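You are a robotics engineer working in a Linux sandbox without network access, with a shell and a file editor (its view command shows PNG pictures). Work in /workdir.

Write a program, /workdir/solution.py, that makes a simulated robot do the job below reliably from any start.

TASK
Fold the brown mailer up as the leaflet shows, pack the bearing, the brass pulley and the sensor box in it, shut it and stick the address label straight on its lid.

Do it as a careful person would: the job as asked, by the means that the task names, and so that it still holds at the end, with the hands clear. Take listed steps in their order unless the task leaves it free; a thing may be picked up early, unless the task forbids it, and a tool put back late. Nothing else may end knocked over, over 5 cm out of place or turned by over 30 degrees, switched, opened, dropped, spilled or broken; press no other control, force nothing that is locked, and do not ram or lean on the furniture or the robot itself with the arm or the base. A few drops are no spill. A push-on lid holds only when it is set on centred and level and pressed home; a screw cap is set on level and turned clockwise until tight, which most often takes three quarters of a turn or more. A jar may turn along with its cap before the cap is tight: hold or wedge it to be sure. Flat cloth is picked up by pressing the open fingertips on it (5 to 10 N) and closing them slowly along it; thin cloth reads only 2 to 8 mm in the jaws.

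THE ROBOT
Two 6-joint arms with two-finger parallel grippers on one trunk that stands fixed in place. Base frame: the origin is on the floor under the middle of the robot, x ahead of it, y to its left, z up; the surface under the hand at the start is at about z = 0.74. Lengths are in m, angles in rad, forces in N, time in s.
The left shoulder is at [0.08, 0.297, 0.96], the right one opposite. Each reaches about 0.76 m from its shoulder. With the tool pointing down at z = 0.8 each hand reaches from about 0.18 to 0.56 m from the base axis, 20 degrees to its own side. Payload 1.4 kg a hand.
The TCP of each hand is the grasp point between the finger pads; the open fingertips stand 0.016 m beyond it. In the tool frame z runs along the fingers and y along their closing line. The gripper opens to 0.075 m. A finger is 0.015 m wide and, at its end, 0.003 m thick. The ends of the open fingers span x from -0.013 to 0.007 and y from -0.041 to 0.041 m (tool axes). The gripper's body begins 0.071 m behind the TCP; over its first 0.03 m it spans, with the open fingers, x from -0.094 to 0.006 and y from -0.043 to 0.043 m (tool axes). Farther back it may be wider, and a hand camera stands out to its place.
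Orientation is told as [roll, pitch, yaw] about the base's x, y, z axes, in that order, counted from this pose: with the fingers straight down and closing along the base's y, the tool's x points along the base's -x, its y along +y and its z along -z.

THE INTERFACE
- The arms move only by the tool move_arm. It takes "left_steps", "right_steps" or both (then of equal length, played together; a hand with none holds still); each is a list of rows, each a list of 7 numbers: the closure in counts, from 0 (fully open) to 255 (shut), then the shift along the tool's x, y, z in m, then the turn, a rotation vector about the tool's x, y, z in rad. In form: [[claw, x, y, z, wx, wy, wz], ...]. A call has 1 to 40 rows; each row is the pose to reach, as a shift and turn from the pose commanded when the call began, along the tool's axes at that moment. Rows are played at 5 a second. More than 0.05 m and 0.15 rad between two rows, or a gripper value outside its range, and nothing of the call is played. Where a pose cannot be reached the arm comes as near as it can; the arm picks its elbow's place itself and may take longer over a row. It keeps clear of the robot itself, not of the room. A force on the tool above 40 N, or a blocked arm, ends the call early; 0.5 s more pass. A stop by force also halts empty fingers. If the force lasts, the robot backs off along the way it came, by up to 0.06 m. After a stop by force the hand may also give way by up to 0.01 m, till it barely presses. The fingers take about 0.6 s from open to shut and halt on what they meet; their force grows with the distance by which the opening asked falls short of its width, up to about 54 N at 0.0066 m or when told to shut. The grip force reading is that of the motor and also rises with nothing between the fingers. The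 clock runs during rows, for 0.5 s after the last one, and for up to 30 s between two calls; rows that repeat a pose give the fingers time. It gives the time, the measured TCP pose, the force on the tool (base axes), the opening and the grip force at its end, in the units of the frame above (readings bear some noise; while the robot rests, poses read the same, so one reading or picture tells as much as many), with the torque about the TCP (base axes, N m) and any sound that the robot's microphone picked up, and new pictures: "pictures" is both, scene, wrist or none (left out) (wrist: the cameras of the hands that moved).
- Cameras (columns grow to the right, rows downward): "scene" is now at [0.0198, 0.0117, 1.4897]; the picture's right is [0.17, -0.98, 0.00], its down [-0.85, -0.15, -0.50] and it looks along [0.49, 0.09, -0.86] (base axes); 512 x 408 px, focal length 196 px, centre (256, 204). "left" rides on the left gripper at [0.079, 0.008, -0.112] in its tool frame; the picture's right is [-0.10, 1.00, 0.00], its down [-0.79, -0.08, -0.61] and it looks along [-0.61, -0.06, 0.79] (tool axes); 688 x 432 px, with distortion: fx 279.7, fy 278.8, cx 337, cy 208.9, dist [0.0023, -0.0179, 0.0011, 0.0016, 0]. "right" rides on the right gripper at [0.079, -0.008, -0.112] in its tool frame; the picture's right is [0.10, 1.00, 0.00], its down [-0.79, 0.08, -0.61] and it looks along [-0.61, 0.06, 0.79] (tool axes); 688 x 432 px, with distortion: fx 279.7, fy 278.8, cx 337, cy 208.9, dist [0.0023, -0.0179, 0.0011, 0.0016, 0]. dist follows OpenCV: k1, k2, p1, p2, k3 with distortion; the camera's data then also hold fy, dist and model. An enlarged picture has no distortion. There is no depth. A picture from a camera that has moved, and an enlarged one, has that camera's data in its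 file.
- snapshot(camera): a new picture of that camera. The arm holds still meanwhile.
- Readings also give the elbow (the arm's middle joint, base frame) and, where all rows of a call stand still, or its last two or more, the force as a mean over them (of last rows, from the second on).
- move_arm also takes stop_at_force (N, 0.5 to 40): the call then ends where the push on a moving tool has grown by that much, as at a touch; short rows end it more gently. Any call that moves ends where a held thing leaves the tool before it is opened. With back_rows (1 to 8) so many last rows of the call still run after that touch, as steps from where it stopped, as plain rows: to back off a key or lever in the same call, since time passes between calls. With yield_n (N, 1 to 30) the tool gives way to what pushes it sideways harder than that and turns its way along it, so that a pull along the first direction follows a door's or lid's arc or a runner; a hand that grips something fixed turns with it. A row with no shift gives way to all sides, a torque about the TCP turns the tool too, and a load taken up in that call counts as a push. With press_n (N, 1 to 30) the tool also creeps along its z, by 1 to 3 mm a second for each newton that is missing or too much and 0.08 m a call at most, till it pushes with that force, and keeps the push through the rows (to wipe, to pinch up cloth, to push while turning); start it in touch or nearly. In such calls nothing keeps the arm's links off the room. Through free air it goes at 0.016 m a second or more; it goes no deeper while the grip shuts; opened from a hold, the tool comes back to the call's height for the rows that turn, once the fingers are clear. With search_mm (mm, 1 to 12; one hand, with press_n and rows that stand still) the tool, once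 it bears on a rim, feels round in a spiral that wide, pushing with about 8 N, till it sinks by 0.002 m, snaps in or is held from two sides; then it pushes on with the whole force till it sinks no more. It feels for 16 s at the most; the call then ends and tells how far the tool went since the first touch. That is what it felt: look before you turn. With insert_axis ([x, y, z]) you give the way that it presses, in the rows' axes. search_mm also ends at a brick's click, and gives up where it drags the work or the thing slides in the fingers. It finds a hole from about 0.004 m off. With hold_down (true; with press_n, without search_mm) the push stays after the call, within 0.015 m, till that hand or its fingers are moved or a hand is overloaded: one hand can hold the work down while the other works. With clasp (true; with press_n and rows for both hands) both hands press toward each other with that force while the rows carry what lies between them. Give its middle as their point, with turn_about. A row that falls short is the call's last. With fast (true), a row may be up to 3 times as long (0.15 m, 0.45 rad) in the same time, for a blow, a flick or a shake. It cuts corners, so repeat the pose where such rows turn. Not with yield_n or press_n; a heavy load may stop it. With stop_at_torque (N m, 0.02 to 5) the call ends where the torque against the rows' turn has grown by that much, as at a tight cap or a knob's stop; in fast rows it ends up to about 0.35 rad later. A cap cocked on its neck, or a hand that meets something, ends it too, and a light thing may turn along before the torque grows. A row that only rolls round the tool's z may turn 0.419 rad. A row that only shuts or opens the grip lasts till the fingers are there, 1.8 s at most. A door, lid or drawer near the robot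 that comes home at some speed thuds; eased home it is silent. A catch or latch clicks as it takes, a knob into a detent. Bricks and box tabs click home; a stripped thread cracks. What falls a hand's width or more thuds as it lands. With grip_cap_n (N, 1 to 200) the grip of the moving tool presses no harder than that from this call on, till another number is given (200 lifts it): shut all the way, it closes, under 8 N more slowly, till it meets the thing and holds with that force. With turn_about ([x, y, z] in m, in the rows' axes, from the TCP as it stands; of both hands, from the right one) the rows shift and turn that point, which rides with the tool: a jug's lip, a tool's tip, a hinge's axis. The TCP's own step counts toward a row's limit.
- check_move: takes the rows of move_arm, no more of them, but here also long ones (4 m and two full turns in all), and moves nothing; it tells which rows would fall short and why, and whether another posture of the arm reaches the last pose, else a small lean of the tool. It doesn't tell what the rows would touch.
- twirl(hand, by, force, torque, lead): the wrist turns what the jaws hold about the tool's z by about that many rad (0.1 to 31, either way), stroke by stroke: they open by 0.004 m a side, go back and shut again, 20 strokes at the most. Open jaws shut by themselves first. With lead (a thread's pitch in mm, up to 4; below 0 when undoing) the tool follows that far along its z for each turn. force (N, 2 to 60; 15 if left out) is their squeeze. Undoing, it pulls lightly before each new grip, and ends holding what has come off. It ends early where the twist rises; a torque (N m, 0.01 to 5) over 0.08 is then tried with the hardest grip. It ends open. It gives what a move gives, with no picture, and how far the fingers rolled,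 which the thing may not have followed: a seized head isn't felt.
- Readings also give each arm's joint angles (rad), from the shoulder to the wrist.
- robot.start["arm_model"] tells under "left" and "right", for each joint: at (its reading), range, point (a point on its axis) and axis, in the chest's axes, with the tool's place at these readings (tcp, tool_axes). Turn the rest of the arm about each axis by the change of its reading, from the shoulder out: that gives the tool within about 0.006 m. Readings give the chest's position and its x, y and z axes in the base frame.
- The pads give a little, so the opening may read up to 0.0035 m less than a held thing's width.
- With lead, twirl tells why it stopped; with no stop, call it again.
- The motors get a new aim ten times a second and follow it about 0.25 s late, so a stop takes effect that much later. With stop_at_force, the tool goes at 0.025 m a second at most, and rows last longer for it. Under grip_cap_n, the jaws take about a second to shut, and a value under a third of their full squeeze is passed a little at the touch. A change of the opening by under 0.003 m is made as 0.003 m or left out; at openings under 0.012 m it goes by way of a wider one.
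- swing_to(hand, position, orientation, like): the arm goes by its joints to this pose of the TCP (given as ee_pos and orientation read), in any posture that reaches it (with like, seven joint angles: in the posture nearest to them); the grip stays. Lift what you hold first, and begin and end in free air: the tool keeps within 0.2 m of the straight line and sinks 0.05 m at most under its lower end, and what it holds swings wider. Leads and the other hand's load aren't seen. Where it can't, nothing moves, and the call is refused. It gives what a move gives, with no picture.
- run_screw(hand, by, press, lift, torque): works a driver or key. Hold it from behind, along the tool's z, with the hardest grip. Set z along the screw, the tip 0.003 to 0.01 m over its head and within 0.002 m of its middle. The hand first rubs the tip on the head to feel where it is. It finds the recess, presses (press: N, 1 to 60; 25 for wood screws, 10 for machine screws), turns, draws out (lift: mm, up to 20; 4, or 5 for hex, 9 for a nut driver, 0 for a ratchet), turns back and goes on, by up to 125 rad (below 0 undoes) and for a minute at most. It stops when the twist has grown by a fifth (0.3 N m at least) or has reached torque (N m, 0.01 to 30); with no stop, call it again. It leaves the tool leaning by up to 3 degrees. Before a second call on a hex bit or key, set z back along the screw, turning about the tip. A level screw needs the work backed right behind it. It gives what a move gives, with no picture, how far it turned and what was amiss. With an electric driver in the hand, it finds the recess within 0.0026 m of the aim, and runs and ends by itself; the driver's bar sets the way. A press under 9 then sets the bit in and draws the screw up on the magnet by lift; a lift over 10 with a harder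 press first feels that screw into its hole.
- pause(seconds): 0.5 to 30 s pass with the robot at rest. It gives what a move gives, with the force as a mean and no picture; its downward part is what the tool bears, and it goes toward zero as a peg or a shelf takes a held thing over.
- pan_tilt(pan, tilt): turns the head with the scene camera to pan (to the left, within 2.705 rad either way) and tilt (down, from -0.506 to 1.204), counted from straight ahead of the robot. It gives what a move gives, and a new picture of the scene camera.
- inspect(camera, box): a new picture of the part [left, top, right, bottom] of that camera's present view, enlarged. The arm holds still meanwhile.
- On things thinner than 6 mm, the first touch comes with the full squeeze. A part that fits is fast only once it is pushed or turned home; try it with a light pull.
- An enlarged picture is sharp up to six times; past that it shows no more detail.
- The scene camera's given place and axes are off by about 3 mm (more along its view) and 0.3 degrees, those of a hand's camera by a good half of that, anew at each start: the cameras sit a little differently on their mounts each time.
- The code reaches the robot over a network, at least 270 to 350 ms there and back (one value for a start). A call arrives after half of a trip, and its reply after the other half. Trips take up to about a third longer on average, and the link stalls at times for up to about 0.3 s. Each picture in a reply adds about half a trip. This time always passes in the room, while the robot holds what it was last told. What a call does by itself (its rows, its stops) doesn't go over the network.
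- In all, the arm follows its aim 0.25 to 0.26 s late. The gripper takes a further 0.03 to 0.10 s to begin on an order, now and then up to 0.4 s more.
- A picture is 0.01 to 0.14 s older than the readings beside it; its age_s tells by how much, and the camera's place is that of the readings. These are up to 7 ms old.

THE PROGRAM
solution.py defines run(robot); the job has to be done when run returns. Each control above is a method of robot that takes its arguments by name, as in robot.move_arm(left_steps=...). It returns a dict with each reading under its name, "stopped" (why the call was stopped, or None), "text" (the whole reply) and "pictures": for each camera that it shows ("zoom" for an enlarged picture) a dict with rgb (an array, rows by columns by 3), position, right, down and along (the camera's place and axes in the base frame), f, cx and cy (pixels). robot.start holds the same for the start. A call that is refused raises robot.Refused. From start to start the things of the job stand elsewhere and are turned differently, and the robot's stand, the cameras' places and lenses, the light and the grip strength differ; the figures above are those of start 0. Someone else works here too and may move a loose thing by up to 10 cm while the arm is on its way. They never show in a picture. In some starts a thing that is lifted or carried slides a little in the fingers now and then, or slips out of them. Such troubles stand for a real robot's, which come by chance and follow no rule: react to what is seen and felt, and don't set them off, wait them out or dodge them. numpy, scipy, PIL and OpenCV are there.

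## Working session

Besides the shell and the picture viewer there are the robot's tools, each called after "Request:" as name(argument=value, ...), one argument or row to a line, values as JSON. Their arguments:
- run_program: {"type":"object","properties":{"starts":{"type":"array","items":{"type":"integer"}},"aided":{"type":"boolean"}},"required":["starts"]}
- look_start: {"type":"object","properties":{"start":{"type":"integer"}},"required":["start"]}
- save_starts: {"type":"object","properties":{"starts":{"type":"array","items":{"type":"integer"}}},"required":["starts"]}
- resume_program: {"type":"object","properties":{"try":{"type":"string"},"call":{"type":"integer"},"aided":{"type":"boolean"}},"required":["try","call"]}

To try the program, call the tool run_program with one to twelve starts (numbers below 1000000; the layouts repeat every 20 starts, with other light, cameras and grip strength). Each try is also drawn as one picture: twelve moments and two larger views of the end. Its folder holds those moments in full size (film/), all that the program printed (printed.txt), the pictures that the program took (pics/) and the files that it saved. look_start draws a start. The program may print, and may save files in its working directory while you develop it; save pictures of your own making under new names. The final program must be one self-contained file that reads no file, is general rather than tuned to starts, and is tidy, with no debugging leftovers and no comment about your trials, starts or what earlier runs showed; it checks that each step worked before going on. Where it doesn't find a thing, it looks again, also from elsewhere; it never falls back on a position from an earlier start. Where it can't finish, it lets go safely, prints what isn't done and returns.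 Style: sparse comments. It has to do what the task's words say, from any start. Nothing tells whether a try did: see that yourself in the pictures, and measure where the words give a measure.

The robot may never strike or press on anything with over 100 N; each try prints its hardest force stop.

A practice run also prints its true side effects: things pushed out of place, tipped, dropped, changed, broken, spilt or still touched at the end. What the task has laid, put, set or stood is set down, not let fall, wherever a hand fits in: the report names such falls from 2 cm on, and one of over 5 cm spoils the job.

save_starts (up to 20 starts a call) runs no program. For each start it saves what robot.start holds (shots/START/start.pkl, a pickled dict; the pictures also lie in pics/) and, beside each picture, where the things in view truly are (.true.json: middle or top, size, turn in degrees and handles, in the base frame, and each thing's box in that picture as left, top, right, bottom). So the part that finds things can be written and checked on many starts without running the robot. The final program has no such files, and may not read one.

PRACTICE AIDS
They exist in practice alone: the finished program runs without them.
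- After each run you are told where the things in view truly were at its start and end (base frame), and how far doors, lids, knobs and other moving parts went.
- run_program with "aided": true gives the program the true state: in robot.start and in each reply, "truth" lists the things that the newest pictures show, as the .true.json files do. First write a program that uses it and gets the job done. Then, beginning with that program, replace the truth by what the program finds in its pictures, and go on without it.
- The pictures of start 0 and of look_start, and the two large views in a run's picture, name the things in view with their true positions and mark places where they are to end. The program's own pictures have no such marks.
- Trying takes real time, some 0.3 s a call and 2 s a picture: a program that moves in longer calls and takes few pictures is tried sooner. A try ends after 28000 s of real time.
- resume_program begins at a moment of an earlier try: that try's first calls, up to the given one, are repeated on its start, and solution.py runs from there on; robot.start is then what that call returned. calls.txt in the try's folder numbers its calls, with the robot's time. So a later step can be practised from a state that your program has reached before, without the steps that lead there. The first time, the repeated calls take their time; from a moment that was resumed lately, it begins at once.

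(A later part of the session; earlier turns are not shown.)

```bash
cd /workdir && cat src/e_job.py && cat src/x_dbg.py && cat mk
```

```text
# ---------------------------------------------------------------- the job

STANDING = {'front': 76, 'back': 86}
FORMED = {'front': 90, 'back': 89, 'front ear': 90, 'back ear': 90, 'outer': 90, 'top': 90, 'inner': 90}
SURE = {'bearing': 0.62, 'pulley': 0.76, 'sensor box': 0.68, 'label': 0.75}


class Job(Folder):
    def __init__(self, robot):
        super().__init__(Arms(robot), None)
        self.robot, self.cal = robot, Calibration(self.arms)
        self.folds, self.things = {}, {}

    def travel(self, ends, height=0.11, **options):
        solids = self.solids(*SHAPES) + self.standing() if 'label' in self.things else []
        self.arms.go({h: route(h, self.arms.aim[h], a, height, solids) + [a] for h, a in ends.items()}, 0.047, 0.143, **options)
        self.arms.reseat(*ends)

    def solids(self, *but):
        label = self.things['label']
        return [self.leaflet, Solid(label.at(0, 31), label.yaw, (60, 70), 0, 76)] + [
            self.things[name] for name in SHAPES if name in self.things and name not in but]

    # ---- looking

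    def look(self, *free):
        """Finds the mailer again; gives the share of its outline that was seen."""
        view = self.eye.zoom(self.box.at(0, 30, 20), 0.24)
        box = search_mailer(view, self.box, self.folds, 0.11, 30)
        folds = scan_folds(view, box, self.folds, free)
        if any(abs(folds[name] - self.folds.get(name, 0)) > 15 for name in free):
            box = search_mailer(view, self.box, folds, 0.11, 30)
            folds = scan_folds(view, box, folds, free)
        box, folds, seen = fit_mailer(view, box, folds, free)
        self.note_look(box, folds, seen, free)
        if seen > 0.25:
            self.box, self.folds = box, folds
        return seen

    def seek(self, view, name, centre, reach, packed=False):
        turning = name not in ('bearing', 'pulley')
        place = spot(view, name, centre, reach, 0.002, np.arange(0, 360, 10 if turning else 360) * DEG, packed)[1]
        score, place = spot(view, name, place.centre, 0.008, 0.0007, place.yaw + (np.arange(-7, 8) * DEG if turning else np.zeros(1)), packed)
        return score, Part(name, place.centre, place.yaw) if name in SHAPES else place

    def search(self, names):
        """The best matches for these things on the table; one near the thing's last place is trusted more."""
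        best = dict.fromkeys(names, (0, None))
        for name in self.things.keys() & names:
            centre = self.things[name].centre
            score, place = self.seek(self.eye.zoom(centre, 0.1), name, centre, 0.02)
            best[name] = score + 0.1, place
        for x, y, radius in ((0.45, 0.24, 0.29), (0.45, -0.26, 0.29), (0.33, 0.25, 0.2), (0.6, 0.25, 0.2), (0.45, 0, 0.2), (0.42, 0.47, 0.2)):
            missing = [name for name in names if best[name][0] < SURE[name] + 0.06]
            if missing:
                view = self.eye.zoom(np.array([x, y, TABLE]), radius)
            for name in missing:
                best[name] = max(best[name], self.seek(view, name, np.array([x, y]), radius), key=lambda b: b[0])
        return best

    def find(self, *names):
        """Finds these things, if need be with the hands swung farther out of the way."""
        best = self.search(names)
        if any(best[name][0] < SURE[name] for name in names):
            self.travel(WIDE, 0.2)
            best = self.search(names)
            self.travel(PARK, 0.2)
        for name, (score, place) in best.items():
            self.note_thing(name, score, place)
            if score < SURE[name] - 0.05:
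                raise Failed(f'the {name} cannot be found')
            self.things[name] = place

    def survey(self):
        self.travel(PARK, 0.2)
        self.eye = Eye(self.robot)
        wide = self.eye.wide
        self.find_mailer()
        foot = find_leaflet(wide)
        self.leaflet = Solid(foot.at(0, 40), foot.yaw, (195, 40), 0, 300)
        self.front = table_edge(wide, np.array([0.42, 0, TABLE]), -X)[0]
        self.left = table_edge(wide, np.array([0.42, 0.3, TABLE]), Y)[1]
        self.find(*SURE)

    def calibrate(self, poses):
        """Shows the flat blank to both hand cameras; the pictures count only if it has stayed where it was."""
        A, box, shots = self.arms, self.box, []
        x, y = np.clip(box.at(0, 50)[:2], (0.33, -0.1), (0.41, 0.1))
        for dx, dy, z, yaw, lean in poses:
            aims = {h: Aim([x + dx, y + dy * s, TABLE + z], tool(-yaw * DEG * s, Y * s, lean * DEG), OPEN) for h, s in SIDE.items()}
            A.go({h: [a] for h, a in aims.items()}, 0.045, pictures='wrist')
            views = {h: View(A.reply['pictures'][h]) for h in HANDS}
            shots += [(self.cal.mount(h, view), view) for h, view in views.items()]
        self.watch_blank()
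        if np.linalg.norm(self.box.at(0, 200) - box.at(0, 200)) + np.linalg.norm(self.box.centre - box.centre) < 0.006:
            for shot in shots:
                self.cal.add(*shot, box)
            A.aim = {h: Aim(*A.pose(h), OPEN) for h in HANDS}

    def measure_arms(self):
        usual = [(0, 0.10, 0.13, 20, 9), (0, 0.13, 0.12, 70, 0), (-0.03, 0.11, 0.15, 45, 9)]
        other = [(0.02, 0.10, 0.15, 30, 0), (-0.03, 0.14, 0.13, 60, 9), (-0.04, 0.09, 0.12, 5, 9)]
        for poses in (usual, other, usual):
            self.calibrate(poses)
            if min(map(self.cal.count, HANDS)) >= 2:
                return
        raise Failed('the hand cameras do not see the flat mailer')

    # ---- making room

    def choose_places(self):
        """Where the mailer is to lie for each run of steps, and what that leaves of the table."""
        F, fixed = Folder, self.solids(*SHAPES)
        sides = {h: [(F.ears, h), (F.upright, h), (F.side_top, h), (F.side_wall, h), (F.side_down, h)] for h in HANDS}
        self.walls = Rehearsal({}, 0.075, (F.front_wall, 'right'), (F.front_over, 'right'), (F.back_wall, 'right'))
        runs = {'walls': (self.walls, 0.36, 0.03, (0, -8, 8, 16, 24)),
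                'right': (Rehearsal(STANDING, 0.085, (F.steady, 'left'), *sides['right']), 0.405, 0.03, (0,)),
                'left': (Rehearsal(STANDING, 0.085, (F.hold_side, 'right'), *sides['left']), 0.405, -0.01, (0,))}
        self.places, self.space = {}, {}
        for name, (run, *near) in runs.items():
            self.places[name], self.space[name] = run.best_place(*near, fixed, self.front, self.arms)
        self.places['lid'] = Box((0.41, 0.015), -90 * DEG)
        goal = self.places['walls'].at(*MIDDLE)
        self.pivot = max((goal + d for d in grid(0.08, 0.01).reshape(-1, 3) if (goal + d)[0] > self.front + 0.1),
                         key=lambda p: min(SWEEP + 0.01, *(s.beside(p) for s in fixed)) - np.linalg.norm(p - goal) / 10)
        path = self.blank_path(wrap(self.places['walls'].yaw - self.box.yaw), True)
        self.busy = np.vstack([moved(self.places[name], runs[name][0].cloud) for name in runs]
                              + [moved(box, rim_points({})) for box in path])

    def packing_room(self, name, parts):
        """The room for taking this part as packing needs it, with those that are packed later still there."""
        box, part, order = self.places['lid'], parts[name], list(PACKING)
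        solids = [parts[other] for other in order[order.index(name) + 1:] if other in parts] + self.solids(*SHAPES)
        space = part.best_grip(solids + [Solid(box.at(0, 15), box.yaw, (140, 75), 0, 260)], PACKING[name][:1])[0]
        return min(space, part.centre[1] - box.centre[1] - 0.2, part.distance(self.busy) - 0.015)

    def parking_spot(self, name, grip, stay):
        """A part's place out of the way, and the grip's yaw there."""
        others, options = self.solids(name), []
        for x, y in itertools.product(np.arange(max(0.3, self.front + 0.05), 0.57, 0.02), np.arange(0.3, min(self.left - 0.055, 0.47), 0.02)):
            part = Part(name, (x, y))
            free = min(min(s.beside(part.centre) for s in others) - 0.06, part.distance(self.busy) - 0.015)
            options.append((min(free, 0.025) - abs(x - {'bearing': 0.38, 'pulley': 0.44, 'sensor box': 0.5}[name]) / 15 - y / 25, x, y))
        best = (-np.inf, None, None)
        for _, x, y in sorted(options, reverse=True)[:25]:
            yaws = np.array([0, 20, -20, 45, -45, 90, -90, 180, 160, 200]) * DEG
            space, yaw = max((min(0.012, room('left', Part(name, (x, y)).grip(yaw, *grip[1:]), others)) - k / 1e4, yaw) for k, yaw in enumerate(yaws))
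            parts = {**stay, name: Part(name, (x, y), yaw)}
            best = max(best, (min([space] + [self.packing_room(n, parts) for n in parts]), parts[name], yaw), key=lambda b: b[0])
            if best[0] > 0.009:
                break
        return best[1:]

    def fetch(self, name, leans, askew=False):
        """Takes the part with the left hand and lifts it; gives the grip."""
        A, h, near = self.arms, 'left', 0.018
        for _ in range(6):
            part = self.things[name]
            space, (yaw, *grip) = part.best_grip(self.solids(name) + self.standing(), leans, askew)
            self.travel({h: part.grip(yaw, *grip, 0.055), 'right': PARK['right']}, 0.055)
            A.settle(h, within=0.003, tries=1)
            score, seen = self.seek(self.cal.correct(h, View(self.robot.snapshot(camera=h)['pictures'][h])), name, part.centre, 0.035)
            self.note_thing(name, score, seen, 'space %.0f grip %s' % (space * 1000, np.round([yaw / DEG, *grip], 2)))
            turned = 0 if part.round else wrap(seen.yaw - part.yaw, np.pi)
            if score > 0.45 and np.linalg.norm(seen.centre - part.centre) < near and abs(turned) < 0.2:
                a = seen.grip(yaw + turned, *grip)
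                A.go({h: [a.but(Z * 0.032)]})
                A.settle(h, tries=1)
                A.go({h: [a]}, step=0.012)
                A.settle(h, tries=1)
                A.go({h: [a.but(gap=0)] * 7}, grip_cap_n=40 if part.round else 25)
                self.note('shut', h)
                A.go({h: [a.but(Z * 0.036, gap=0)]}, step=0.012)
                A.settle(h, within=0.003)
                self.note('lifted', h)
                if self.holds(part):
                    return (yaw, *grip)
                A.go({h: [a.but(Z * 0.004, gap=0)] + [a.but(Z * 0.004)] * 3 + [a.but(Z * 0.06)]}, step=0.015)
            self.travel({h: PARK[h]})
            self.find(name)
            near = 0.036 if np.linalg.norm(self.things[name].centre - part.centre) < 0.005 else 0.018
        raise Failed(f'the {name} cannot be picked up')

    def holds(self, part):
        return -0.008 < self.arms.gap('left') - part.width < 0.004

    def standing(self):
        box, lid = Solid(self.box.centre, self.box.yaw, (90, 55), 0, 57), Solid(self.box.at(0, 53), self.box.yaw, (122, 4), 0, 210)
        return [] if self.folds.get('back', 0) < 45 else [box] if self.folds.get('lid', 0) > 60 else [box, lid]

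    def park(self, name, stay):
        """Sets a part aside where packing can take it."""
        A, h = self.arms, 'left'
        grip = self.fetch(name, (15, 0, 28, 42, 52, -12, -25), True)
        part, yaw = self.parking_spot(name, grip, stay)

        def at(z, gap=0):
            return part.grip(yaw, *grip[1:3], gap, z * MM)

        self.travel({h: at(36)}, 0.04, resume=0)
        A.settle(h, within=0.003, tries=1)
        held, wide = self.holds(part), min(OPEN, part.width + 0.02)
        self.note('parked %s %s' % (np.round(part.centre[:2], 2), held), h)
        A.go({h: [at(z) for z in (25, 14, 8, 4, 0, -3, -6, -6)] + [at(-3, wide)] * 4 + [at(20, wide), at(55, wide)]})
        self.things[name] = part

    def clear_table(self):
        for _ in range(4):
            parts = {name: self.things[name] for name in PACKING}
            stay = {name: part for name, part in parts.items() if self.packing_room(name, parts) > 0.004}
            if len(stay) == len(parts):
                return
            while len(stay) < len(parts):
                name = max((n for n in parts if n not in stay), key=lambda n: min(0.008, parts[n].best_grip(self.solids(n), (15, 42, -25))[0]) + parts[n].centre[1] / 100)
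                self.park(name, stay)
                stay[name] = self.things[name]
            self.watch_blank()
            self.find(*PACKING)
            if all(np.linalg.norm(self.things[name].centre - stay[name].centre) < 0.015 for name in stay):
                return

    def blank_path(self, turn, last):
        """Places of the blank as it is turned by this much, and taken to where it is folded if that is the last turn."""
        goal = self.places['walls']
        stops = [self.box]
        if abs(turn) > 20 * DEG or not last:
            stops += [Box(self.pivot - Box((0, 0), yaw).at(*MIDDLE), yaw) for yaw in self.box.yaw + turn * np.array([0.1, 0.9 if last else 1])]
        stops += [Box(goal.centre, self.box.yaw + turn)] if last else []
        path = [self.box]
        for a, b in zip(stops, stops[1:]):
            far = np.linalg.norm(b.at(*MIDDLE) - a.at(*MIDDLE)) + 0.16 * abs(b.yaw - a.yaw)
            path += [between(a, b, t) for t in span(0, 1, 0.06 / (far + 1e-6))[1:]]
        return path

    def best_slide(self):
        """The room, the cage and the path for the next slide of the blank; a large turn may be made in parts."""
        turn, best = wrap(self.places['walls'].yaw - self.box.yaw), (-np.inf, None, None)
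        for part in [turn] + [np.sign(turn) * a * DEG for a in (95, 70, 45, 20, 0) if a * DEG < abs(turn) - 0.2]:
            path = self.blank_path(part, part == turn)
            if best[0] < 0.008 and (abs(part) > 0.3 or part == turn or np.linalg.norm(self.pivot - self.box.at(*MIDDLE)) > 0.05):
                best = max(best, (*best_cage(path, self.solids(), self.front), path), key=lambda b: b[0])
        return best

    def slide_blank(self):
        """Cages the blank between two fingertips and slides it toward its place."""
        A, (score, cage, path) = self.arms, self.best_slide()
        if cage is None:
            raise Failed('the flat mailer cannot be slid into place')
        self.note('cage %.0f turn %.0f of %.0f %s' % (score * 1000, (path[-1].yaw - path[0].yaw) / DEG, wrap(self.places['walls'].yaw - self.box.yaw) / DEG, [(c[0][0][:2], c[1]) for c in cage.values()]))

        rise = dict.fromkeys(HANDS, 0.0)

        def tip(h, box, out=0.0, push=(0, 0, 0)):
            (at, outward), pose = cage[h]
            return fingertip(h, box.at(*at + out * outward), *pose).but(Z * rise[h] * (1 - 0.6 * path.index(box) / len(path)), push=push)

        def squeeze(h, box):
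            return 1.5 * unit(tip(OTHER[h], box).p - tip(h, box).p) - 3 * Z

        above = {h: tip(h, path[0], 20) for h in HANDS}
        self.travel({h: a.but(Z * 0.025) for h, a in above.items()})
        A.settle(*HANDS, within=0.002)
        A.go({h: [a.but(Z * z * MM) for z in (15, 10, 6, 3, 0, -3)] + [a.but(push=-Z * f) for f in (2, 3.5, 3.5)] for h, a in above.items()})
        self.note('landed', *HANDS)
< truncated lines 267-373 >
...     self.folds.update({f'{h} outer': 90, f'{h} top': 90, f'{h} inner': 90})

    def take_front(self):
        self.steady('left', self.places['right'])
        self.folds['front'] = 88
        self.look('back', 'lid')

    def change_hands(self):
        self.let_go('left')
        self.look('back', 'lid')
        self.hold_side('right', self.places['left'])
        self.look('back', 'lid')

    def set_for_packing(self):
        self.stand_aside('left')
        self.hold_side('right', self.places['lid'])
        self.let_go('right')
        self.folds.update(FORMED)
        self.look('back', 'lid', 'left outer', 'right outer')

    # ---- packing

    def stow(self, name):
        """Takes the held part into the mailer and sets it down there."""
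        A, h, part = self.arms, 'left', self.things[name]
        lean, entry, *path, end = PACKING[name]

        def at(place, z, gap=0):
            return Part(name, self.box.at(*place)).grip(self.box.yaw + np.pi / 2, lean, 0, gap, CARD + z * MM)

        self.travel({h: at((-215, entry[1] - 18), 34)}, 0.04, resume=0)
        self.note('beside', h)
        if not self.holds(part):
            return
        A.go({h: [at((-170, entry[1] - 18), 74), at((entry[0] - 20, entry[1] - 14), 74), at(entry, 66)]}, step=0.025, resume=0)
        A.settle(h)
        self.note('over', h)
        if self.holds(part):
            A.go({h: [at(entry, 12)]}, step=0.012)
            A.settle(h)
            A.go({h: [at(place, 12) for place in (*path, end, end)]}, step=0.008)
            self.note('there', h)
            A.go({h: [at(end, z) for z in (7, 3, 0, -3, -5, -5)]})
            self.note('down', h)
            wide = part.width + 0.008
            way = [at(end, -4, wide)] * 4 + [at(end, 14, wide), at((end[0] * 0.7, end[1] - 14), 40, wide), at((end[0] * 0.6, min(end[1], 0) - 30), 80, wide)]
            A.go({h: way}, step=0.015)

    def packed(self, name):
        goal = self.box.at(*PACKING[name][-1])
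        score, place = self.seek(self.eye.zoom(self.box.at(0, 0, 20), 0.12), name, goal, 0.02, True)
        self.note_thing(name, score, place, 'at %s' % np.round((place.centre - self.box.centre) @ self.box.R / MM)[:2])
        return score > 0.38

    def pack(self, name):
        for _ in range(4):
            self.fetch(name, PACKING[name][:1])
            self.stow(name)
            self.travel({'left': PARK['left']}, 0.07)
            self.look('lid')
            if self.packed(name):
                del self.things[name]
                return
            self.find(name)
        raise Failed(f'the {name} cannot be packed')

    # ---- the lid and the label

    def fold_wings(self):
        self.travel({h: self.aside(h) for h in HANDS})
        self.hold_lid('left')
        self.note('lid held', 'left')
        for _ in range(3):
            self.first_wing('right')
            self.folds.update({'right wing': 85, 'lid': 0})
            self.look('right wing')
            if self.folds['right wing'] > 45:
                break
        self.last_wing('left')

    def lid_angle(self, h):
        """Looks at the lid from the side with a hand camera."""
        a = self.aim(h, (170, -10, 85), (90, 30, 0), 75)
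        self.arms.go({h: [a.but(Z * 0.05), a, a]}, pictures='wrist')
        view = self.cal.correct(h, View(self.arms.reply['pictures'][h]))
        folds = scan_folds(view, self.box, self.folds, ['lid'])
        box, folds, seen = fit_mailer(view, self.box, folds, ['lid'])
        self.note_look(box, folds, seen, ['lid'])
        return folds['lid']

    def close_lid(self):
        self.shut('right')
        self.folds.update({'lid': 90, 'flap': 90, 'left wing': 90, 'right wing': 90})
        self.stand_aside('right')
        self.look()
        if self.lid_angle('right') < 86:
            self.stand_aside('right')
            self.press_lid('right')
            self.stand_aside('right')
            self.look()
            self.lid_angle('right')

    def take_label(self):
        A, h = self.arms, 'right'

        def at(slope, back=0.0):
            a = on_label(label.at(0, -28, 74.5), label.v, slope, 28)
            return a.but(-a.R[:, 2] * back)

        label = None
        for _ in range(3):
            self.travel(PARK)
            self.find('label')
            stayed, label = label and np.linalg.norm(label.centre - self.things['label'].centre) < 0.003, self.things['label']
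            solids = self.standing() + [self.leaflet, Solid(label.at(0, 47), label.yaw, (60, 54), 0, 75)]
            slope = max(range(10, 46, 5), key=lambda t: min(0.006, room(h, at(t), solids), room(h, at(t, 0.035), solids)) - abs(t - 20) / 1e4)
            self.note('slope %d room %.0f' % (slope, 1000 * room(h, at(slope, 0.035), solids)))
            self.travel({h: at(slope, 0.035)}, 0.1)
            A.settle(h)
            score, seen = self.seek(self.eye.zoom(label.centre, 0.1), 'label', label.centre, 0.012)
            self.note_thing('label', score, seen)
            if stayed or score > 0.5 and np.linalg.norm(seen.centre - label.centre) < 0.004:
                break
        A.go({h: [at(slope)]}, step=0.012)
        A.settle(h)
        self.note('at label', h)
        held = at(slope).but(gap=0)
        A.go({h: [held] * 6}, grip_cap_n=20)
        A.go({h: [held.but(Z * 0.015)]}, step=0.005)
        A.go({h: [held.but(Z * 0.06 - label.v * 0.02)]}, step=0.01)
        self.note('label up', h)

    def lay_label(self):
        """Lays the label's far end on the lid, pins it there and draws the fingers off; False if the jaws came empty."""
        A, h, o, way = self.arms, 'right', 'left', self.box.v
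        far = self.box.at(18, 41, 54)

        def at(slope, gap=0, back=0):
            a = on_label(far + 0.069 * (np.sin(slope * DEG) * Z - np.cos(slope * DEG) * way) - way * back * MM, way, 24, gap)
            return a.but(-a.R[:, 1] * gap * MM / 2)

        self.travel({h: at(29).but(Z * 0.04)}, 0.12)
        A.go({h: [at(29).but(Z * 0.014)]})
        A.settle(h)
        view = self.eye.zoom(self.box.at(0, 0, 54), 0.1)
        bare = view.plan(view.brown, self.box.at(18, 25, 75), 0.008, 0.002).mean()
        self.note('bare %.2f' % bare)
        if bare > 0.3:
            return False
        A.go({h: [at(29), at(20), at(12), at(12)]}, step=0.005)
        self.note('label down', h)
        pin = self.aim(o, (-18, 22, 54), (90, 33, -5))
        self.travel({o: self.aim(o, (170, 45, 130), (90, 33, -5))})
        A.go({o: [pin.but(Z * z * MM) for z in (60, 22, 11, 7, 3.5, 0)] + [pin.but(push=-Z * f) for f in (1, 2, 4, 10)]})
        A.go({h: [at(12, 12)] * 4 + [at(12, 12, 40)]}, step=0.005)
        self.note('label free', h, o)
        A.go({h: [at(12, 12, 45).but(self.box.u * 0.13 + Z * 0.03)]})
        self.travel({h: PARK[h].but(gap=0.012)})
        return True

    def rub_label(self):
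        h, way = 'left', []
        for u, vs in ((-18, (22, 0, -16, -30)), (-1, (-30, -10, 12, 34)), (-35, (34, 12, -10, -30))):
            for v in vs:
                a = self.aim(h, (u, v, 54), (90, 30, -5))
                way += [a.but(Z * 0.012), a.but(Z * 0.003), a.but(push=-Z * 3), a.but(push=-Z * 6), a, a.but(Z * 0.012)]
        self.arms.go({h: self.clear(h, 0.012) + way})
        self.travel(PARK)
        self.look()
        score, place = self.seek(self.eye.zoom(self.box.at(0, 0, 54), 0.12), 'stuck label', self.box.centre, 0.06)
        self.note_thing('stuck label', score, place, 'at %s askew %.1f' % (np.round((place.centre - self.box.centre) @ self.box.R / MM)[:2], wrap(place.yaw - self.box.yaw) / DEG))


import sys, time, pickle, glob, os, traceback
sys.stdout = open('log.txt', 'w', buffering=1)
np.set_printoptions(linewidth=200, suppress=True)
T0 = time.time()
DBG = {'truth': {}}
TNAME = {'bearing': 'bearing', 'pulley': 'brass pulley', 'sensor box': 'sensor box', 'label': 'address label', 'stuck label': 'address label'}


def angles(r):
    ab = lambda n: ''.join(w[0] for w in n.replace('brown mailer ', '').split()) if n != 'brown mailer lid' else 'lid'
    o = ' '.join('%s=%s' % (ab(t['name']), round(t['now'], 1) if 0.25 < abs(t['now']) < 5 else round(t['now'])) for t in sorted(r.get('truth', []), key=lambda t: t['name']) if 'now' in t and abs(t['now']) > 1.9)
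    return o


def truepose(r):
    T = {t['name'].replace('brown mailer ', ''): t for t in r.get('truth', [])}
    if 'brown mailer' in T:
        m = T['brown mailer']; a0 = m['yaw'] * DEG
        d = [wrap(np.arctan2(t['axis'][1], t['axis'][0]) - a0, np.pi / 2) for t in r['truth'] if 'axis' in t and abs(t['axis'][2]) < 0.05]
        d = [x for x in d if abs(x) < 0.03]
        return Box(m['centre'], a0 + (np.mean(d) if d else 0))
    a, b = T.get('left outer wall'), T.get('right outer wall')
    if a and b and abs(a['now'] - b['now']) < 5:
        d = np.subtract(b['centre'], a['centre']); return Box(np.add(a['centre'], b['centre']) / 2, np.arctan2(d[1], d[0]))


class Counted:
    def __init__(self, robot):
        self.r, self.n, self.last, self.seen = robot, 0, robot.start, robot.start
        self.start, self.Refused = robot.start, robot.Refused

    def __getattr__(self, name):
        def call(**k):
            self.n += 1
            self.last = getattr(self.r, name)(**k)
            if self.last.get('pictures'): self.seen = self.last
            return self.last
        return call


def I(v): return ' '.join('%d' % round(x) for x in v)


def note(F, tag, *hands, look=None):
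    A = F.arms
    if not isinstance(A, Arms): return
    o = '%3d [%.0f] %s:' % (A.robot.n, A.reply['time_s'], tag)
    for h in hands:
        p, R = A.pose(h); a = A.aim[h]; M = F.axes(h)
        o += ' %s(%s) e(%s) g%.0f F(%s)' % (h[0], I(M.T @ (p - F.box.centre) * 1000), I(M.T @ (p - a.p) * 1000), A.gap(h) * 1000, I(M.T @ A.force(h)))
    if 'click' in A.reply['text']: o += ' CLICK'
    if look is not None and PEEK and any(k in tag for k in PEEK):
        F.eye.zoom(F.box.centre + F.axes(hands[0]) @ [look[0] * 0.5, look[1] * 0.5, 30] * MM, 0.13); o += ' ' + angles(A.robot.last)
    print(o)


def note_look(F, box, folds, seen, free):
    t = truepose(F.robot.seen)
    e = '' if t is None else 'err(%s %.1f)' % (I((box.centre - t.centre)[:2] * 1000), wrap(box.yaw - t.yaw) / DEG)
    print('%3d look (%s %.0f) seen %.2f %s %s | %s' % (F.robot.n, I(box.centre[:2] * 1000), box.yaw / DEG, seen, e, ' '.join('%s=%.0f' % (k, folds[k]) for k in free), angles(F.robot.seen)))


def note_thing(F, name, score, place, more=''):
    for t in F.robot.seen.get('truth', []): DBG['truth'][t['name']] = t
    t = DBG['truth'].get(TNAME[name])
    e = '' if t is None or place is None else 'err(%s%s) tilt %s' % (I((place.centre - t['centre'])[:2] * 1000), ' %.0f' % (wrap(place.yaw - t['yaw'] * DEG) / DEG) if name in ('label', 'sensor box', 'stuck label') else '', t['tilt'])
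    print('%3d %s %.2f (%s) %s %s' % (F.robot.n, name, score, I(place.centre[:2] * 1000), e, more))


Folder.note, Job.note_look, Job.note_thing = note, note_look, note_thing
PEEK = ()
HIGH, STEPWISE = True, False


class Pk(pickle.Pickler):
    def persistent_id(self, o):
        if isinstance(o, Counted): return 'ROBOT'
        return o.__name__ if isinstance(o, type) and o.__module__ == Pk.__module__ else None

    def reducer_override(self, o):
        if type(o).__module__ == Pk.__module__ and not isinstance(o, (type, Counted)) and hasattr(o, '__dict__') and not callable(o):
            d = dict(vars(o))
            if isinstance(o, Arms): d['reply'] = None
            if isinstance(o, View): d = {k: v for k, v in d.items() if k not in ('rgb', 'warmth', 'brown')}
            return type(o).__new__, (type(o),), d
        return NotImplemented


class Upk(pickle.Unpickler):
    def persistent_load(self, name):
        return DBG['robot'] if name == 'ROBOT' else globals()[name]


def staged(robot, stages, last=None):
    if ':' in last: last = dict(k.split(':') for k in last.split(',')).get(os.getcwd().split('start')[-1])
    robot = DBG['robot'] = Counted(robot)
    key = lambda r: np.r_[r['time_s'] / 200, r['left_ee_pos'], r['right_ee_pos']]
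    names = [n for n, _ in stages]; k0 = 0
    try:
        if robot.start['time_s'] > 0:
            files = sorted(glob.glob('/workdir/runs/*_%s/state_*.pkl' % os.getcwd().split('_')[-1]), reverse=True)[:120]
            d, st = min(((np.linalg.norm(s[0] - key(robot.start)), s) for s in (Upk(open(f, 'rb')).load() for f in files)), key=lambda x: round(x[0], 4))
            print('resumed', st[1], 'mismatch %.4f' % d)
            _, done, robot.n, F = st
            F.arms.reply = robot.start
            k0 = names.index(done) + 1
        else:
            F = Job(robot)
        for name, fn in stages[k0:names.index(last) + 1 if last else None]:
            fn(F)
            if robot.last is not F.arms.reply: F.arms.reply = robot.pause(seconds=0.5)
            print('== %s: call %d sim %d real %d' % (name, robot.n, F.arms.reply['time_s'], time.time() - T0))
            with open('state_%s.pkl' % name, 'wb') as f: Pk(f).dump((key(F.arms.reply), name, robot.n, F))
    except Failed as e:
        print('FAILED', e)
    except Exception:
        print(traceback.format_exc()[-900:])
    robot.pan_tilt(pan=2.5, tilt=-0.5)


def calnote(F):
    x = F.cal.x
    print('cal', [F.cal.count(h) for h in HANDS], np.round(x[:6] / DEG, 1), np.round(x[12:18] / DEG, 1), np.round(x[24:] * 1000, 1))


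def placenote(F):
    print('places', {k: I([*b.centre[:2] * 1000, b.yaw / DEG]) for k, b in F.places.items()}, 'space', I([1000 * s for s in F.space.values()]), 'pivot', I(F.pivot[:2] * 1000), 'leaflet', I([*F.leaflet.at(0, -40)[:2] * 1000, F.leaflet.yaw / DEG]), 'edges', I([F.front * 1000, F.left * 1000]))


STAGES = [('survey', Job.survey), ('cal', lambda F: (F.measure_arms(), calnote(F))), ('plan', lambda F: (F.choose_places(), placenote(F))),
          ('clear', Job.clear_table), ('blank', Job.place_blank), ('cal2', lambda F: (F.refine_arms(), calnote(F))),
          ('front', Job.raise_front), ('back', Job.raise_back), ('take', Job.take_front), ('ears1', lambda F: F.fold_ears('right')), ('side1', lambda F: F.fold_side('right')),
          ('swap', Job.change_hands), ('ears2', lambda F: F.fold_ears('left')), ('side2', lambda F: F.fold_side('left')), ('set', Job.set_for_packing),
          ('bearing', lambda F: F.pack('bearing')), ('pulley', lambda F: F.pack('pulley')), ('sensor', lambda F: F.pack('sensor box')),
          ('wings', Job.fold_wings), ('flap', lambda F: F.flap('right')), ('shut', Job.close_lid),
          ('shove', lambda F: (F.shove(Box((0.45, 0.02), -90 * DEG)), F.look())), ('label', Job.take_label), ('lay', Job.lay_label), ('rub', Job.rub_label)]
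#!/bin/bash
cd /workdir; (cat src/a_core.py src/b_see.py src/c_fold.py src/d_pack.py src/e_job.py src/x_dbg.py; echo; echo "$2"; echo "def run(robot): staged(robot, STAGES, '$1')") > solution.py; python3 -m py_compile solution.py; python3 -m pyflakes solution.py 2>/dev/null | head
```

```bash
cd /workdir && sed -n 262,376p src/e_job.py
```

```text
        above = {h: tip(h, path[0], 20) for h in HANDS}
        self.travel({h: a.but(Z * 0.025) for h, a in above.items()})
        A.settle(*HANDS, within=0.002)
        A.go({h: [a.but(Z * z * MM) for z in (15, 10, 6, 3, 0, -3)] + [a.but(push=-Z * f) for f in (2, 3.5, 3.5)] for h, a in above.items()})
        self.note('landed', *HANDS)
        rise = {h: np.clip(A.pose(h)[0][2] - a.p[2], -0.008, 0.008) for h, a in above.items()}
        A.go({h: [tip(h, path[0], out, squeeze(h, path[0]) - 1.5 * path[0].R @ cage[h][0][1]) for out in (17, 10, 4, 0, 0)] for h in HANDS})
        self.note('seated', *HANDS)
        ways = {h: [tip(h, b, 0, squeeze(h, b) + 1.8 * units(tip(h, b).p - tip(h, a).p)) for a, b in zip(path, path[1:])] for h in HANDS}
        if A.go({h: way + way[-1:] for h, way in ways.items()}, step=0.018, resume=0):
            self.note('slid', *HANDS)
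            A.go({h: [A.aim[h].but(0.8 * np.clip(A.aim[h].p - A.pose(h)[0], -0.015, 0.015) * (1, 1, 0))] * 2 for h in HANDS}, resume=0)
            self.note('trimmed', *HANDS)
        out = {h: MM * path[-1].R @ cage[h][0][1] for h in HANDS}
        ends = {h: A.aim[h].but(p=A.pose(h)[0], push=0 * Z) for h in HANDS}
        A.go({h: [a.but(out[h] * k + Z * z * MM) for k, z in ((4, -2), (10, 2), (14, 6), (16, 14), (16, 40))] for h, a in ends.items()})
        self.box = path[-1]

    def find_mailer(self):
        """Searches the whole table for the flat blank."""
        self.box = search_mailer(self.eye.zoom(np.array([0.42, 0, TABLE]), 0.6), Box((0.42, 0), 0), {}, 0.3, 180)
        if self.look() < 0.4:
            raise Failed('the flat mailer cannot be found')

    def watch_blank(self):
        self.travel(PARK)
        if self.look() < 0.4:
            self.find_mailer()

    def in_place(self, slack):
        goal = self.places['walls']
        if np.linalg.norm(self.box.centre - goal.centre) > 0.035 or abs(wrap(self.box.yaw - goal.yaw)) > 10 * DEG:
            return False
        space = min(self.walls.clearance(self.box, self.solids(), self.front), self.walls.freedom(self.box, self.arms))
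        self.note('space %.0f' % (space * 1000))
        return space > min(0.008, self.space['walls'] - 0.003) - slack * MM

    def place_blank(self, slack=0):
        for attempt in range(7):
            if self.in_place(slack + attempt):
                return
            self.slide_blank()
            self.watch_blank()
        raise Failed('the flat mailer cannot be slid into place')

    def refine_arms(self):
        """Measures the arms once more, low down where they are to work."""
        shots = len(self.cal.shots)
        for _ in range(2):
            if len(self.cal.shots) == shots:
                self.calibrate([(-0.02, 0.10, 0.07, 5, 9), (-0.04, 0.13, 0.05, 50, 22), (0.02, 0.14, 0.06, 80, 8)])
                self.place_blank(2)

    # ---- folding

    def stand_aside(self, *hands):
        self.arms.go({h: self.clear(h, 0.02) + [self.aside(h)] for h in hands})
        self.arms.reseat(*hands)

    def raise_front(self):
        h = 'right'
        self.travel({h: self.aside(h) for h in HANDS})
        for _ in range(8):
            if self.look('front', 'right front ear') < 0.4 or self.folds['front'] < 12 and not self.in_place(7):
                self.folds = {}
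                self.watch_blank()
                self.place_blank()
                self.travel({h: self.aside(h) for h in HANDS})
                continue
            if self.folds['front'] > 55:
                self.folds['front'] = 74
                return
            if self.folds['front'] < 12:
                self.front_wall(h, self.folds['right front ear'] < 22)
                self.folds.update({'front': 25, 'right front ear': 28})
            else:
                self.front_over(h)
                self.folds['front'] = 74
            self.arms.go({h: [self.aside(h)]})
            self.arms.reseat(h)
        raise Failed('the front wall does not stay up')

    def raise_back(self):
        for _ in range(2):
            self.back_wall('right')
            self.folds.update({'back': 86, 'right wing': 30})
            self.stand_aside(*HANDS)
            self.look('back', 'lid', 'right wing')
            if self.folds['back'] > 65:
                return
        raise Failed('the back wall does not stay up')

    def fold_ears(self, h):
        self.ears(h)
        self.folds.update({f'{h} front ear': 88, f'{h} back ear': 88})
        self.stand_aside(h)
        if f'{OTHER[h]} outer' not in self.folds:
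            self.look('back', 'lid', f'{h} wing')
            self.upright(h)
            self.stand_aside(h)
        self.look('back', 'lid', f'{h} wing')

    def fold_side(self, h):
        for thrust in (4, 5.5, 7, 5):
            self.side_top(h, thrust)
            self.folds.update({f'{h} top': 55, f'{h} inner': 25})
            self.look(f'{h} top')
            if self.folds[f'{h} top'] > 30:
                break
        self.side_wall(h)
        self.side_down(h)
        self.folds.update({f'{h} outer': 90, f'{h} top': 90, f'{h} inner': 90})

    def take_front(self):
        self.steady('left', self.places['right'])
```

```bash
cd /workdir && cat src/a_core.py && cat lg
```

```text
import contextlib
import copy
import functools
import itertools
import re

import cv2
import numpy as np
from scipy.optimize import least_squares
from scipy.spatial.transform import Rotation

X, Y, Z = np.eye(3)
MM = 0.001
DEG = np.pi / 180
TABLE = 0.74
HANDS = ('left', 'right')
SIDE = {'left': 1, 'right': -1}
OTHER = {'left': 'right', 'right': 'left'}


class Failed(Exception):
    pass


# ---------------------------------------------------------------- geometry

DOWN = np.diag([-1.0, 1.0, -1.0])


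def rot(v):
    return Rotation.from_rotvec(v).as_matrix()


def rotvec(R):
    return Rotation.from_matrix(R).as_rotvec()


def unit(v):
    return np.asarray(v, float) / np.linalg.norm(v)


def units(V):
    return V / (np.linalg.norm(V, axis=-1, keepdims=True) + 1e-12)


def wrap(a, period=2 * np.pi):
    return (a + period / 2) % period - period / 2


def heading(a):
    return np.array([np.cos(a), np.sin(a), 0.0])


def tool(yaw=0.0, lean=None, by=0.0):
    """Fingers down and turned by yaw, then the hand's body leant toward `lean`."""
    R = rot(Z * yaw) @ DOWN
    return R if lean is None else rot(np.cross(Z, unit(lean)) * by) @ R


# ---------------------------------------------------------------- arm model

TIP = 0.016
OPEN = 0.075
WRIST = np.array([-0.044, 0.0, -0.1663 - TIP])
UPPER, FORE, CRANK, HAND = 0.264, 0.2522, 0.2402, 0.074
LIMITS = np.array([[-2.58, 3.02], [-1.536, 2.059], [0.035, 3.054],
                   [-1.536, 1.536], [-1.536, 1.536], [-2.059, 2.059]])
STIFFNESS = np.array([70.0, 75.0, 65.0, 10.0, 10.0, 10.0])


def shoulder(h):
    return np.array([0.06, 0.3 * SIDE[h], 0.96])


def forward(h, q):
    """Fingertip place, tool axes, and each joint's point and axis."""
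    f = heading(-SIDE[h] * q[0])
    n = np.array([-f[1], f[0], 0.0])

    def link(a):
        return np.sin(a) * f + np.cos(a) * Z

    pitch = q[1] + q[2] + q[3]
    s = shoulder(h) + 0.02 * f
    e = s + UPPER * link(q[1])
    w = e + FORE * link(q[1] + q[2] - CRANK)
    p = w + HAND * link(pitch)
    z = np.cos(q[4]) * link(pitch) + np.sin(q[4]) * n
    a = link(pitch - np.pi / 2)
    x = -np.cos(q[5]) * a - np.sin(q[5]) * np.cross(z, a)
    R = np.column_stack([x, np.cross(z, x), z])
    return p - R @ WRIST, R, np.array([shoulder(h), s, e, w, p, p]), np.array([-SIDE[h] * Z, n, n, n, a, z])


def inverse(h, p, R):
    """Joint angles and their least margin to a limit (negative: out of reach)."""
    w = p + R @ WRIST - shoulder(h)
    az = np.arctan2(w[1], w[0])
    f = heading(az)
    z = R[:, 2]
    pitch = np.arctan2(z @ f, z[2]) % (2 * np.pi)
    e = np.sin(pitch) * Z - np.cos(pitch) * f
    a = w @ f - 0.02 - HAND * np.sin(pitch), w[2] - HAND * np.cos(pitch)
    d = np.hypot(*a)
    bend = np.arccos(np.clip((d * d - UPPER ** 2 - FORE ** 2) / (2 * UPPER * FORE), -1, 1))
    lift = np.arctan2(*a) - np.arctan2(FORE * np.sin(bend), UPPER + FORE * np.cos(bend))
    q = np.array([-SIDE[h] * az, lift, bend + CRANK, pitch - lift - bend - CRANK,
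                  np.arcsin(np.clip(z[1] * f[0] - z[0] * f[1], -1, 1)),
                  np.arctan2(R[:, 1] @ e, -R[:, 0] @ e)])
    return q, min((q - LIMITS[:, 0]).min(), (LIMITS[:, 1] - q).min(), 8 * (UPPER + FORE - d))


class Aim:
    """Where the point between the fingertips is to be, with the opening and the push to exert."""

    def __init__(self, p, R, gap, push=(0, 0, 0), twist=(0, 0, 0)):
        self.p, self.R, self.gap = np.array(p, float), R, gap
        self.push, self.twist = np.array(push, float), np.array(twist, float)

    def but(self, shift=0.0, **new):
        a = Aim(**{**vars(self), **new})
        a.p = a.p + shift
        return a

    def toward(self, b, t):
        def mix(u, v):
            return u + (v - u) * t
        return Aim(mix(self.p, b.p), self.R @ rot(rotvec(self.R.T @ b.R) * t), mix(self.gap, b.gap),
                   mix(self.push, b.push), mix(self.twist, b.twist))


class Arms:
    """Moves the soft arms in true coordinates, allowing for joint errors and joint springs."""

    def __init__(self, robot):
        self.robot = robot
        self.reply = robot.start
        self.offset = {h: np.zeros(6) for h in HANDS}
        self.trim = {h: np.zeros(6) for h in HANDS}
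        self.shift = np.zeros(3)
        self.sent, self.aim = {}, {}
        self.clicked, self.unsure = False, set()
        for h in HANDS:
            self.resync(h, self.gap(h))

    def read(self, h):
        R = Rotation.from_euler('xyz', self.reply[h + '_orientation']).as_matrix() @ DOWN
        return np.array(self.reply[h + '_ee_pos']) + TIP * R[:, 2], R

    def joints(self, h):
        return inverse(h, *self.read(h))[0]

    def pose(self, h):
        p, R = forward(h, self.joints(h) + self.offset[h])[:2]
        return p + self.shift, R

    def gap(self, h):
        return self.reply[h + '_finger_gap']

    def force(self, h):
        return np.array(self.reply[h + '_ft_force'])

    def resync(self, h, gap):
        self.sent[h] = self.read(h)
        self.aim[h] = Aim(*self.pose(h), gap)
        self.trim[h] = np.zeros(6)

    def command(self, h, a):
        q = inverse(h, a.p - self.shift, a.R)[0]
        p, _, points, axes = forward(h, q)
        load = np.cross(axes, p - points) @ a.push + axes @ a.twist
        q = q - self.offset[h] + self.trim[h] + load / STIFFNESS
        p, R = forward(h, np.clip(q, LIMITS[:, 0] + 0.01, LIMITS[:, 1] - 0.01))[:2]
        return p, R

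    def reseat(self, *hands):
        """Rows count from the last command, which a call cut short leaves in doubt; a swing in free air fixes it anew."""
        for h in self.unsure & set(hands):
            self.trim[h] = np.zeros(6)
            p, R = self.command(h, self.aim[h])
            with contextlib.suppress(self.robot.Refused):
                self.reply = self.robot.swing_to(hand=h, position=(p - TIP * R[:, 2]).tolist(),
                                                 orientation=Rotation.from_matrix(R @ DOWN).as_euler('xyz').tolist())
                self.sent[h] = p, R
                self.unsure.remove(h)

    def count(self, h, a, b, step, turn):
        was, now = self.command(h, a), self.command(h, b)
        n = max(np.linalg.norm(b.p - a.p) / step, np.linalg.norm(now[0] - was[0]) / 0.04,
                np.linalg.norm(rotvec(was[1].T @ now[1])) / turn, np.linalg.norm(b.push - a.push) / 5)
        return max(1, int(np.ceil(n - 1e-6)))

    def plan(self, ways, step, turn):
        """Rows for each hand; ways with equally many aims keep in step."""
        legs = {h: list(zip([self.aim[h]] + way[:-1], way)) for h, way in ways.items()}
        counts = {h: [self.count(h, a, b, step, turn) for a, b in legs[h]] for h in ways}
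        if len(set(map(len, ways.values()))) == 1:
            counts = dict.fromkeys(ways, np.max(list(counts.values()), 0))
        rows = {h: [] for h in ways}
        for h in ways:
            p, R = self.sent[h]
            for (a, b), n in zip(legs[h], counts[h]):
                for k in range(1, n + 1):
                    c = a.toward(b, k / n)
                    q, Q = self.command(h, c)
                    spin = rotvec(R.T @ Q)
                    far = np.linalg.norm(q - p) + TIP * np.linalg.norm(spin)
                    m = int(max(far / 0.048, np.linalg.norm(spin) / 0.145)) + 1
                    rows[h] += [(c, p + (q - p) * j / m, R @ rot(spin * j / m)) for j in range(1, m + 1)]
                    p, R = q, Q
        return rows

    def play(self, rows, pictures, options):
        """Sends the rows; returns how many of them were played before a stop, or None if there was none."""
        n = max(map(len, rows.values()))
        for r in rows.values():
            r += r[-1:] * (n - len(r))
        for i in range(0, n, 40):
            steps = {}
            for h, r in rows.items():
                p, R = self.sent[h]
                steps[h + '_steps'] = [
                    [int(round(255 * np.clip(1 - a.gap / OPEN, 0, 1)))]
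                    + (R.T @ (q - TIP * Q[:, 2] - p) + TIP * Z).tolist() + rotvec(R.T @ Q).tolist()
                    for a, q, Q in r[i:i + 40]]
            self.reply = self.robot.move_arm(pictures=pictures if i + 40 >= n else 'none', **steps, **options)
            self.clicked |= 'click' in self.reply['text']
            stop, short = self.reply['stopped'], re.search(r'row (\d+): the arm would meet', self.reply['text'])
            row = re.search(r'row (\d+)', stop or '')
            last = min(n, i + (int(row[1]) if row else int(short[1]) - 1 if short else 40)) - 1
            if last >= 0:
                for h, r in rows.items():
                    self.aim[h], self.sent[h] = r[last][0], r[last][1:]
            if stop or 'short by' in self.reply['text']:
                self.unsure.update(HANDS)
                print('!!', (stop or '')[:90], last, 'of', n, [l[:5] + l[56:220] for l in self.reply['text'].split('\n') if 'short by' in l])  #DBG
            if stop or short:
                return last
        return None

    def go(self, ways, step=0.035, turn=0.135, pictures='none', resume=2, **options):
        """Plays a list of aims for each hand given; after a stop the pushes are taken up again, a little eased."""
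        rows = self.plan(ways, step, turn)
        done = self.play(rows, pictures, options)
        if not self.reply['stopped']:
            return done is None
        hit = [h for h in HANDS if h + ' hand' in self.reply['stopped']]
        was = dict(self.aim)
        for h in HANDS:
            self.resync(h, was[h].gap)
        if not resume:
            return False

        def eased(h, a):
            return a.but(push=a.push * 0.8) if h in hit and np.linalg.norm(a.push) > 9 else a

        again = {h: [was[h].but(push=was[h].push / 5), eased(h, was[h])] for h in HANDS if h in ways or was[h].push.any()}
        for h in again:
            again[h] += [eased(h, a) for a, _, _ in rows[h][done:]] if h in ways else again[h][-1:] * (max(map(len, rows.values())) - done)
        return self.go(again, step, turn, pictures, resume - 1, **options)

    def settle(self, *hands, within=1.2 * MM, tries=2, **options):
        """Trims away the lag that friction leaves in free air."""
        for _ in range(tries):
            off = [h for h in hands if np.linalg.norm(self.pose(h)[0] - self.aim[h].p) > within]
            if not off:
                return
            for h in off:
                a = self.aim[h]
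                lag = inverse(h, a.p - self.shift, a.R)[0] - self.offset[h] - self.joints(h)
                self.trim[h] = np.clip(self.trim[h] + lag, -0.025, 0.025)
            self.go({h: [self.aim[h]] for h in off}, **options)
#!/usr/bin/env python3
import sys,glob,re
pat=sys.argv[2] if len(sys.argv)>2 else ''
for f in sorted(glob.glob('/workdir/runs/%s*/log.txt'%sys.argv[1])):
    print('##',f.split('/')[-2]); L=[re.sub(' +',' ',l) for l in open(f) if re.search(pat,l)]
    print(''.join(L[-int(sys.argv[3]):] if len(sys.argv)>3 else L),end='')
```

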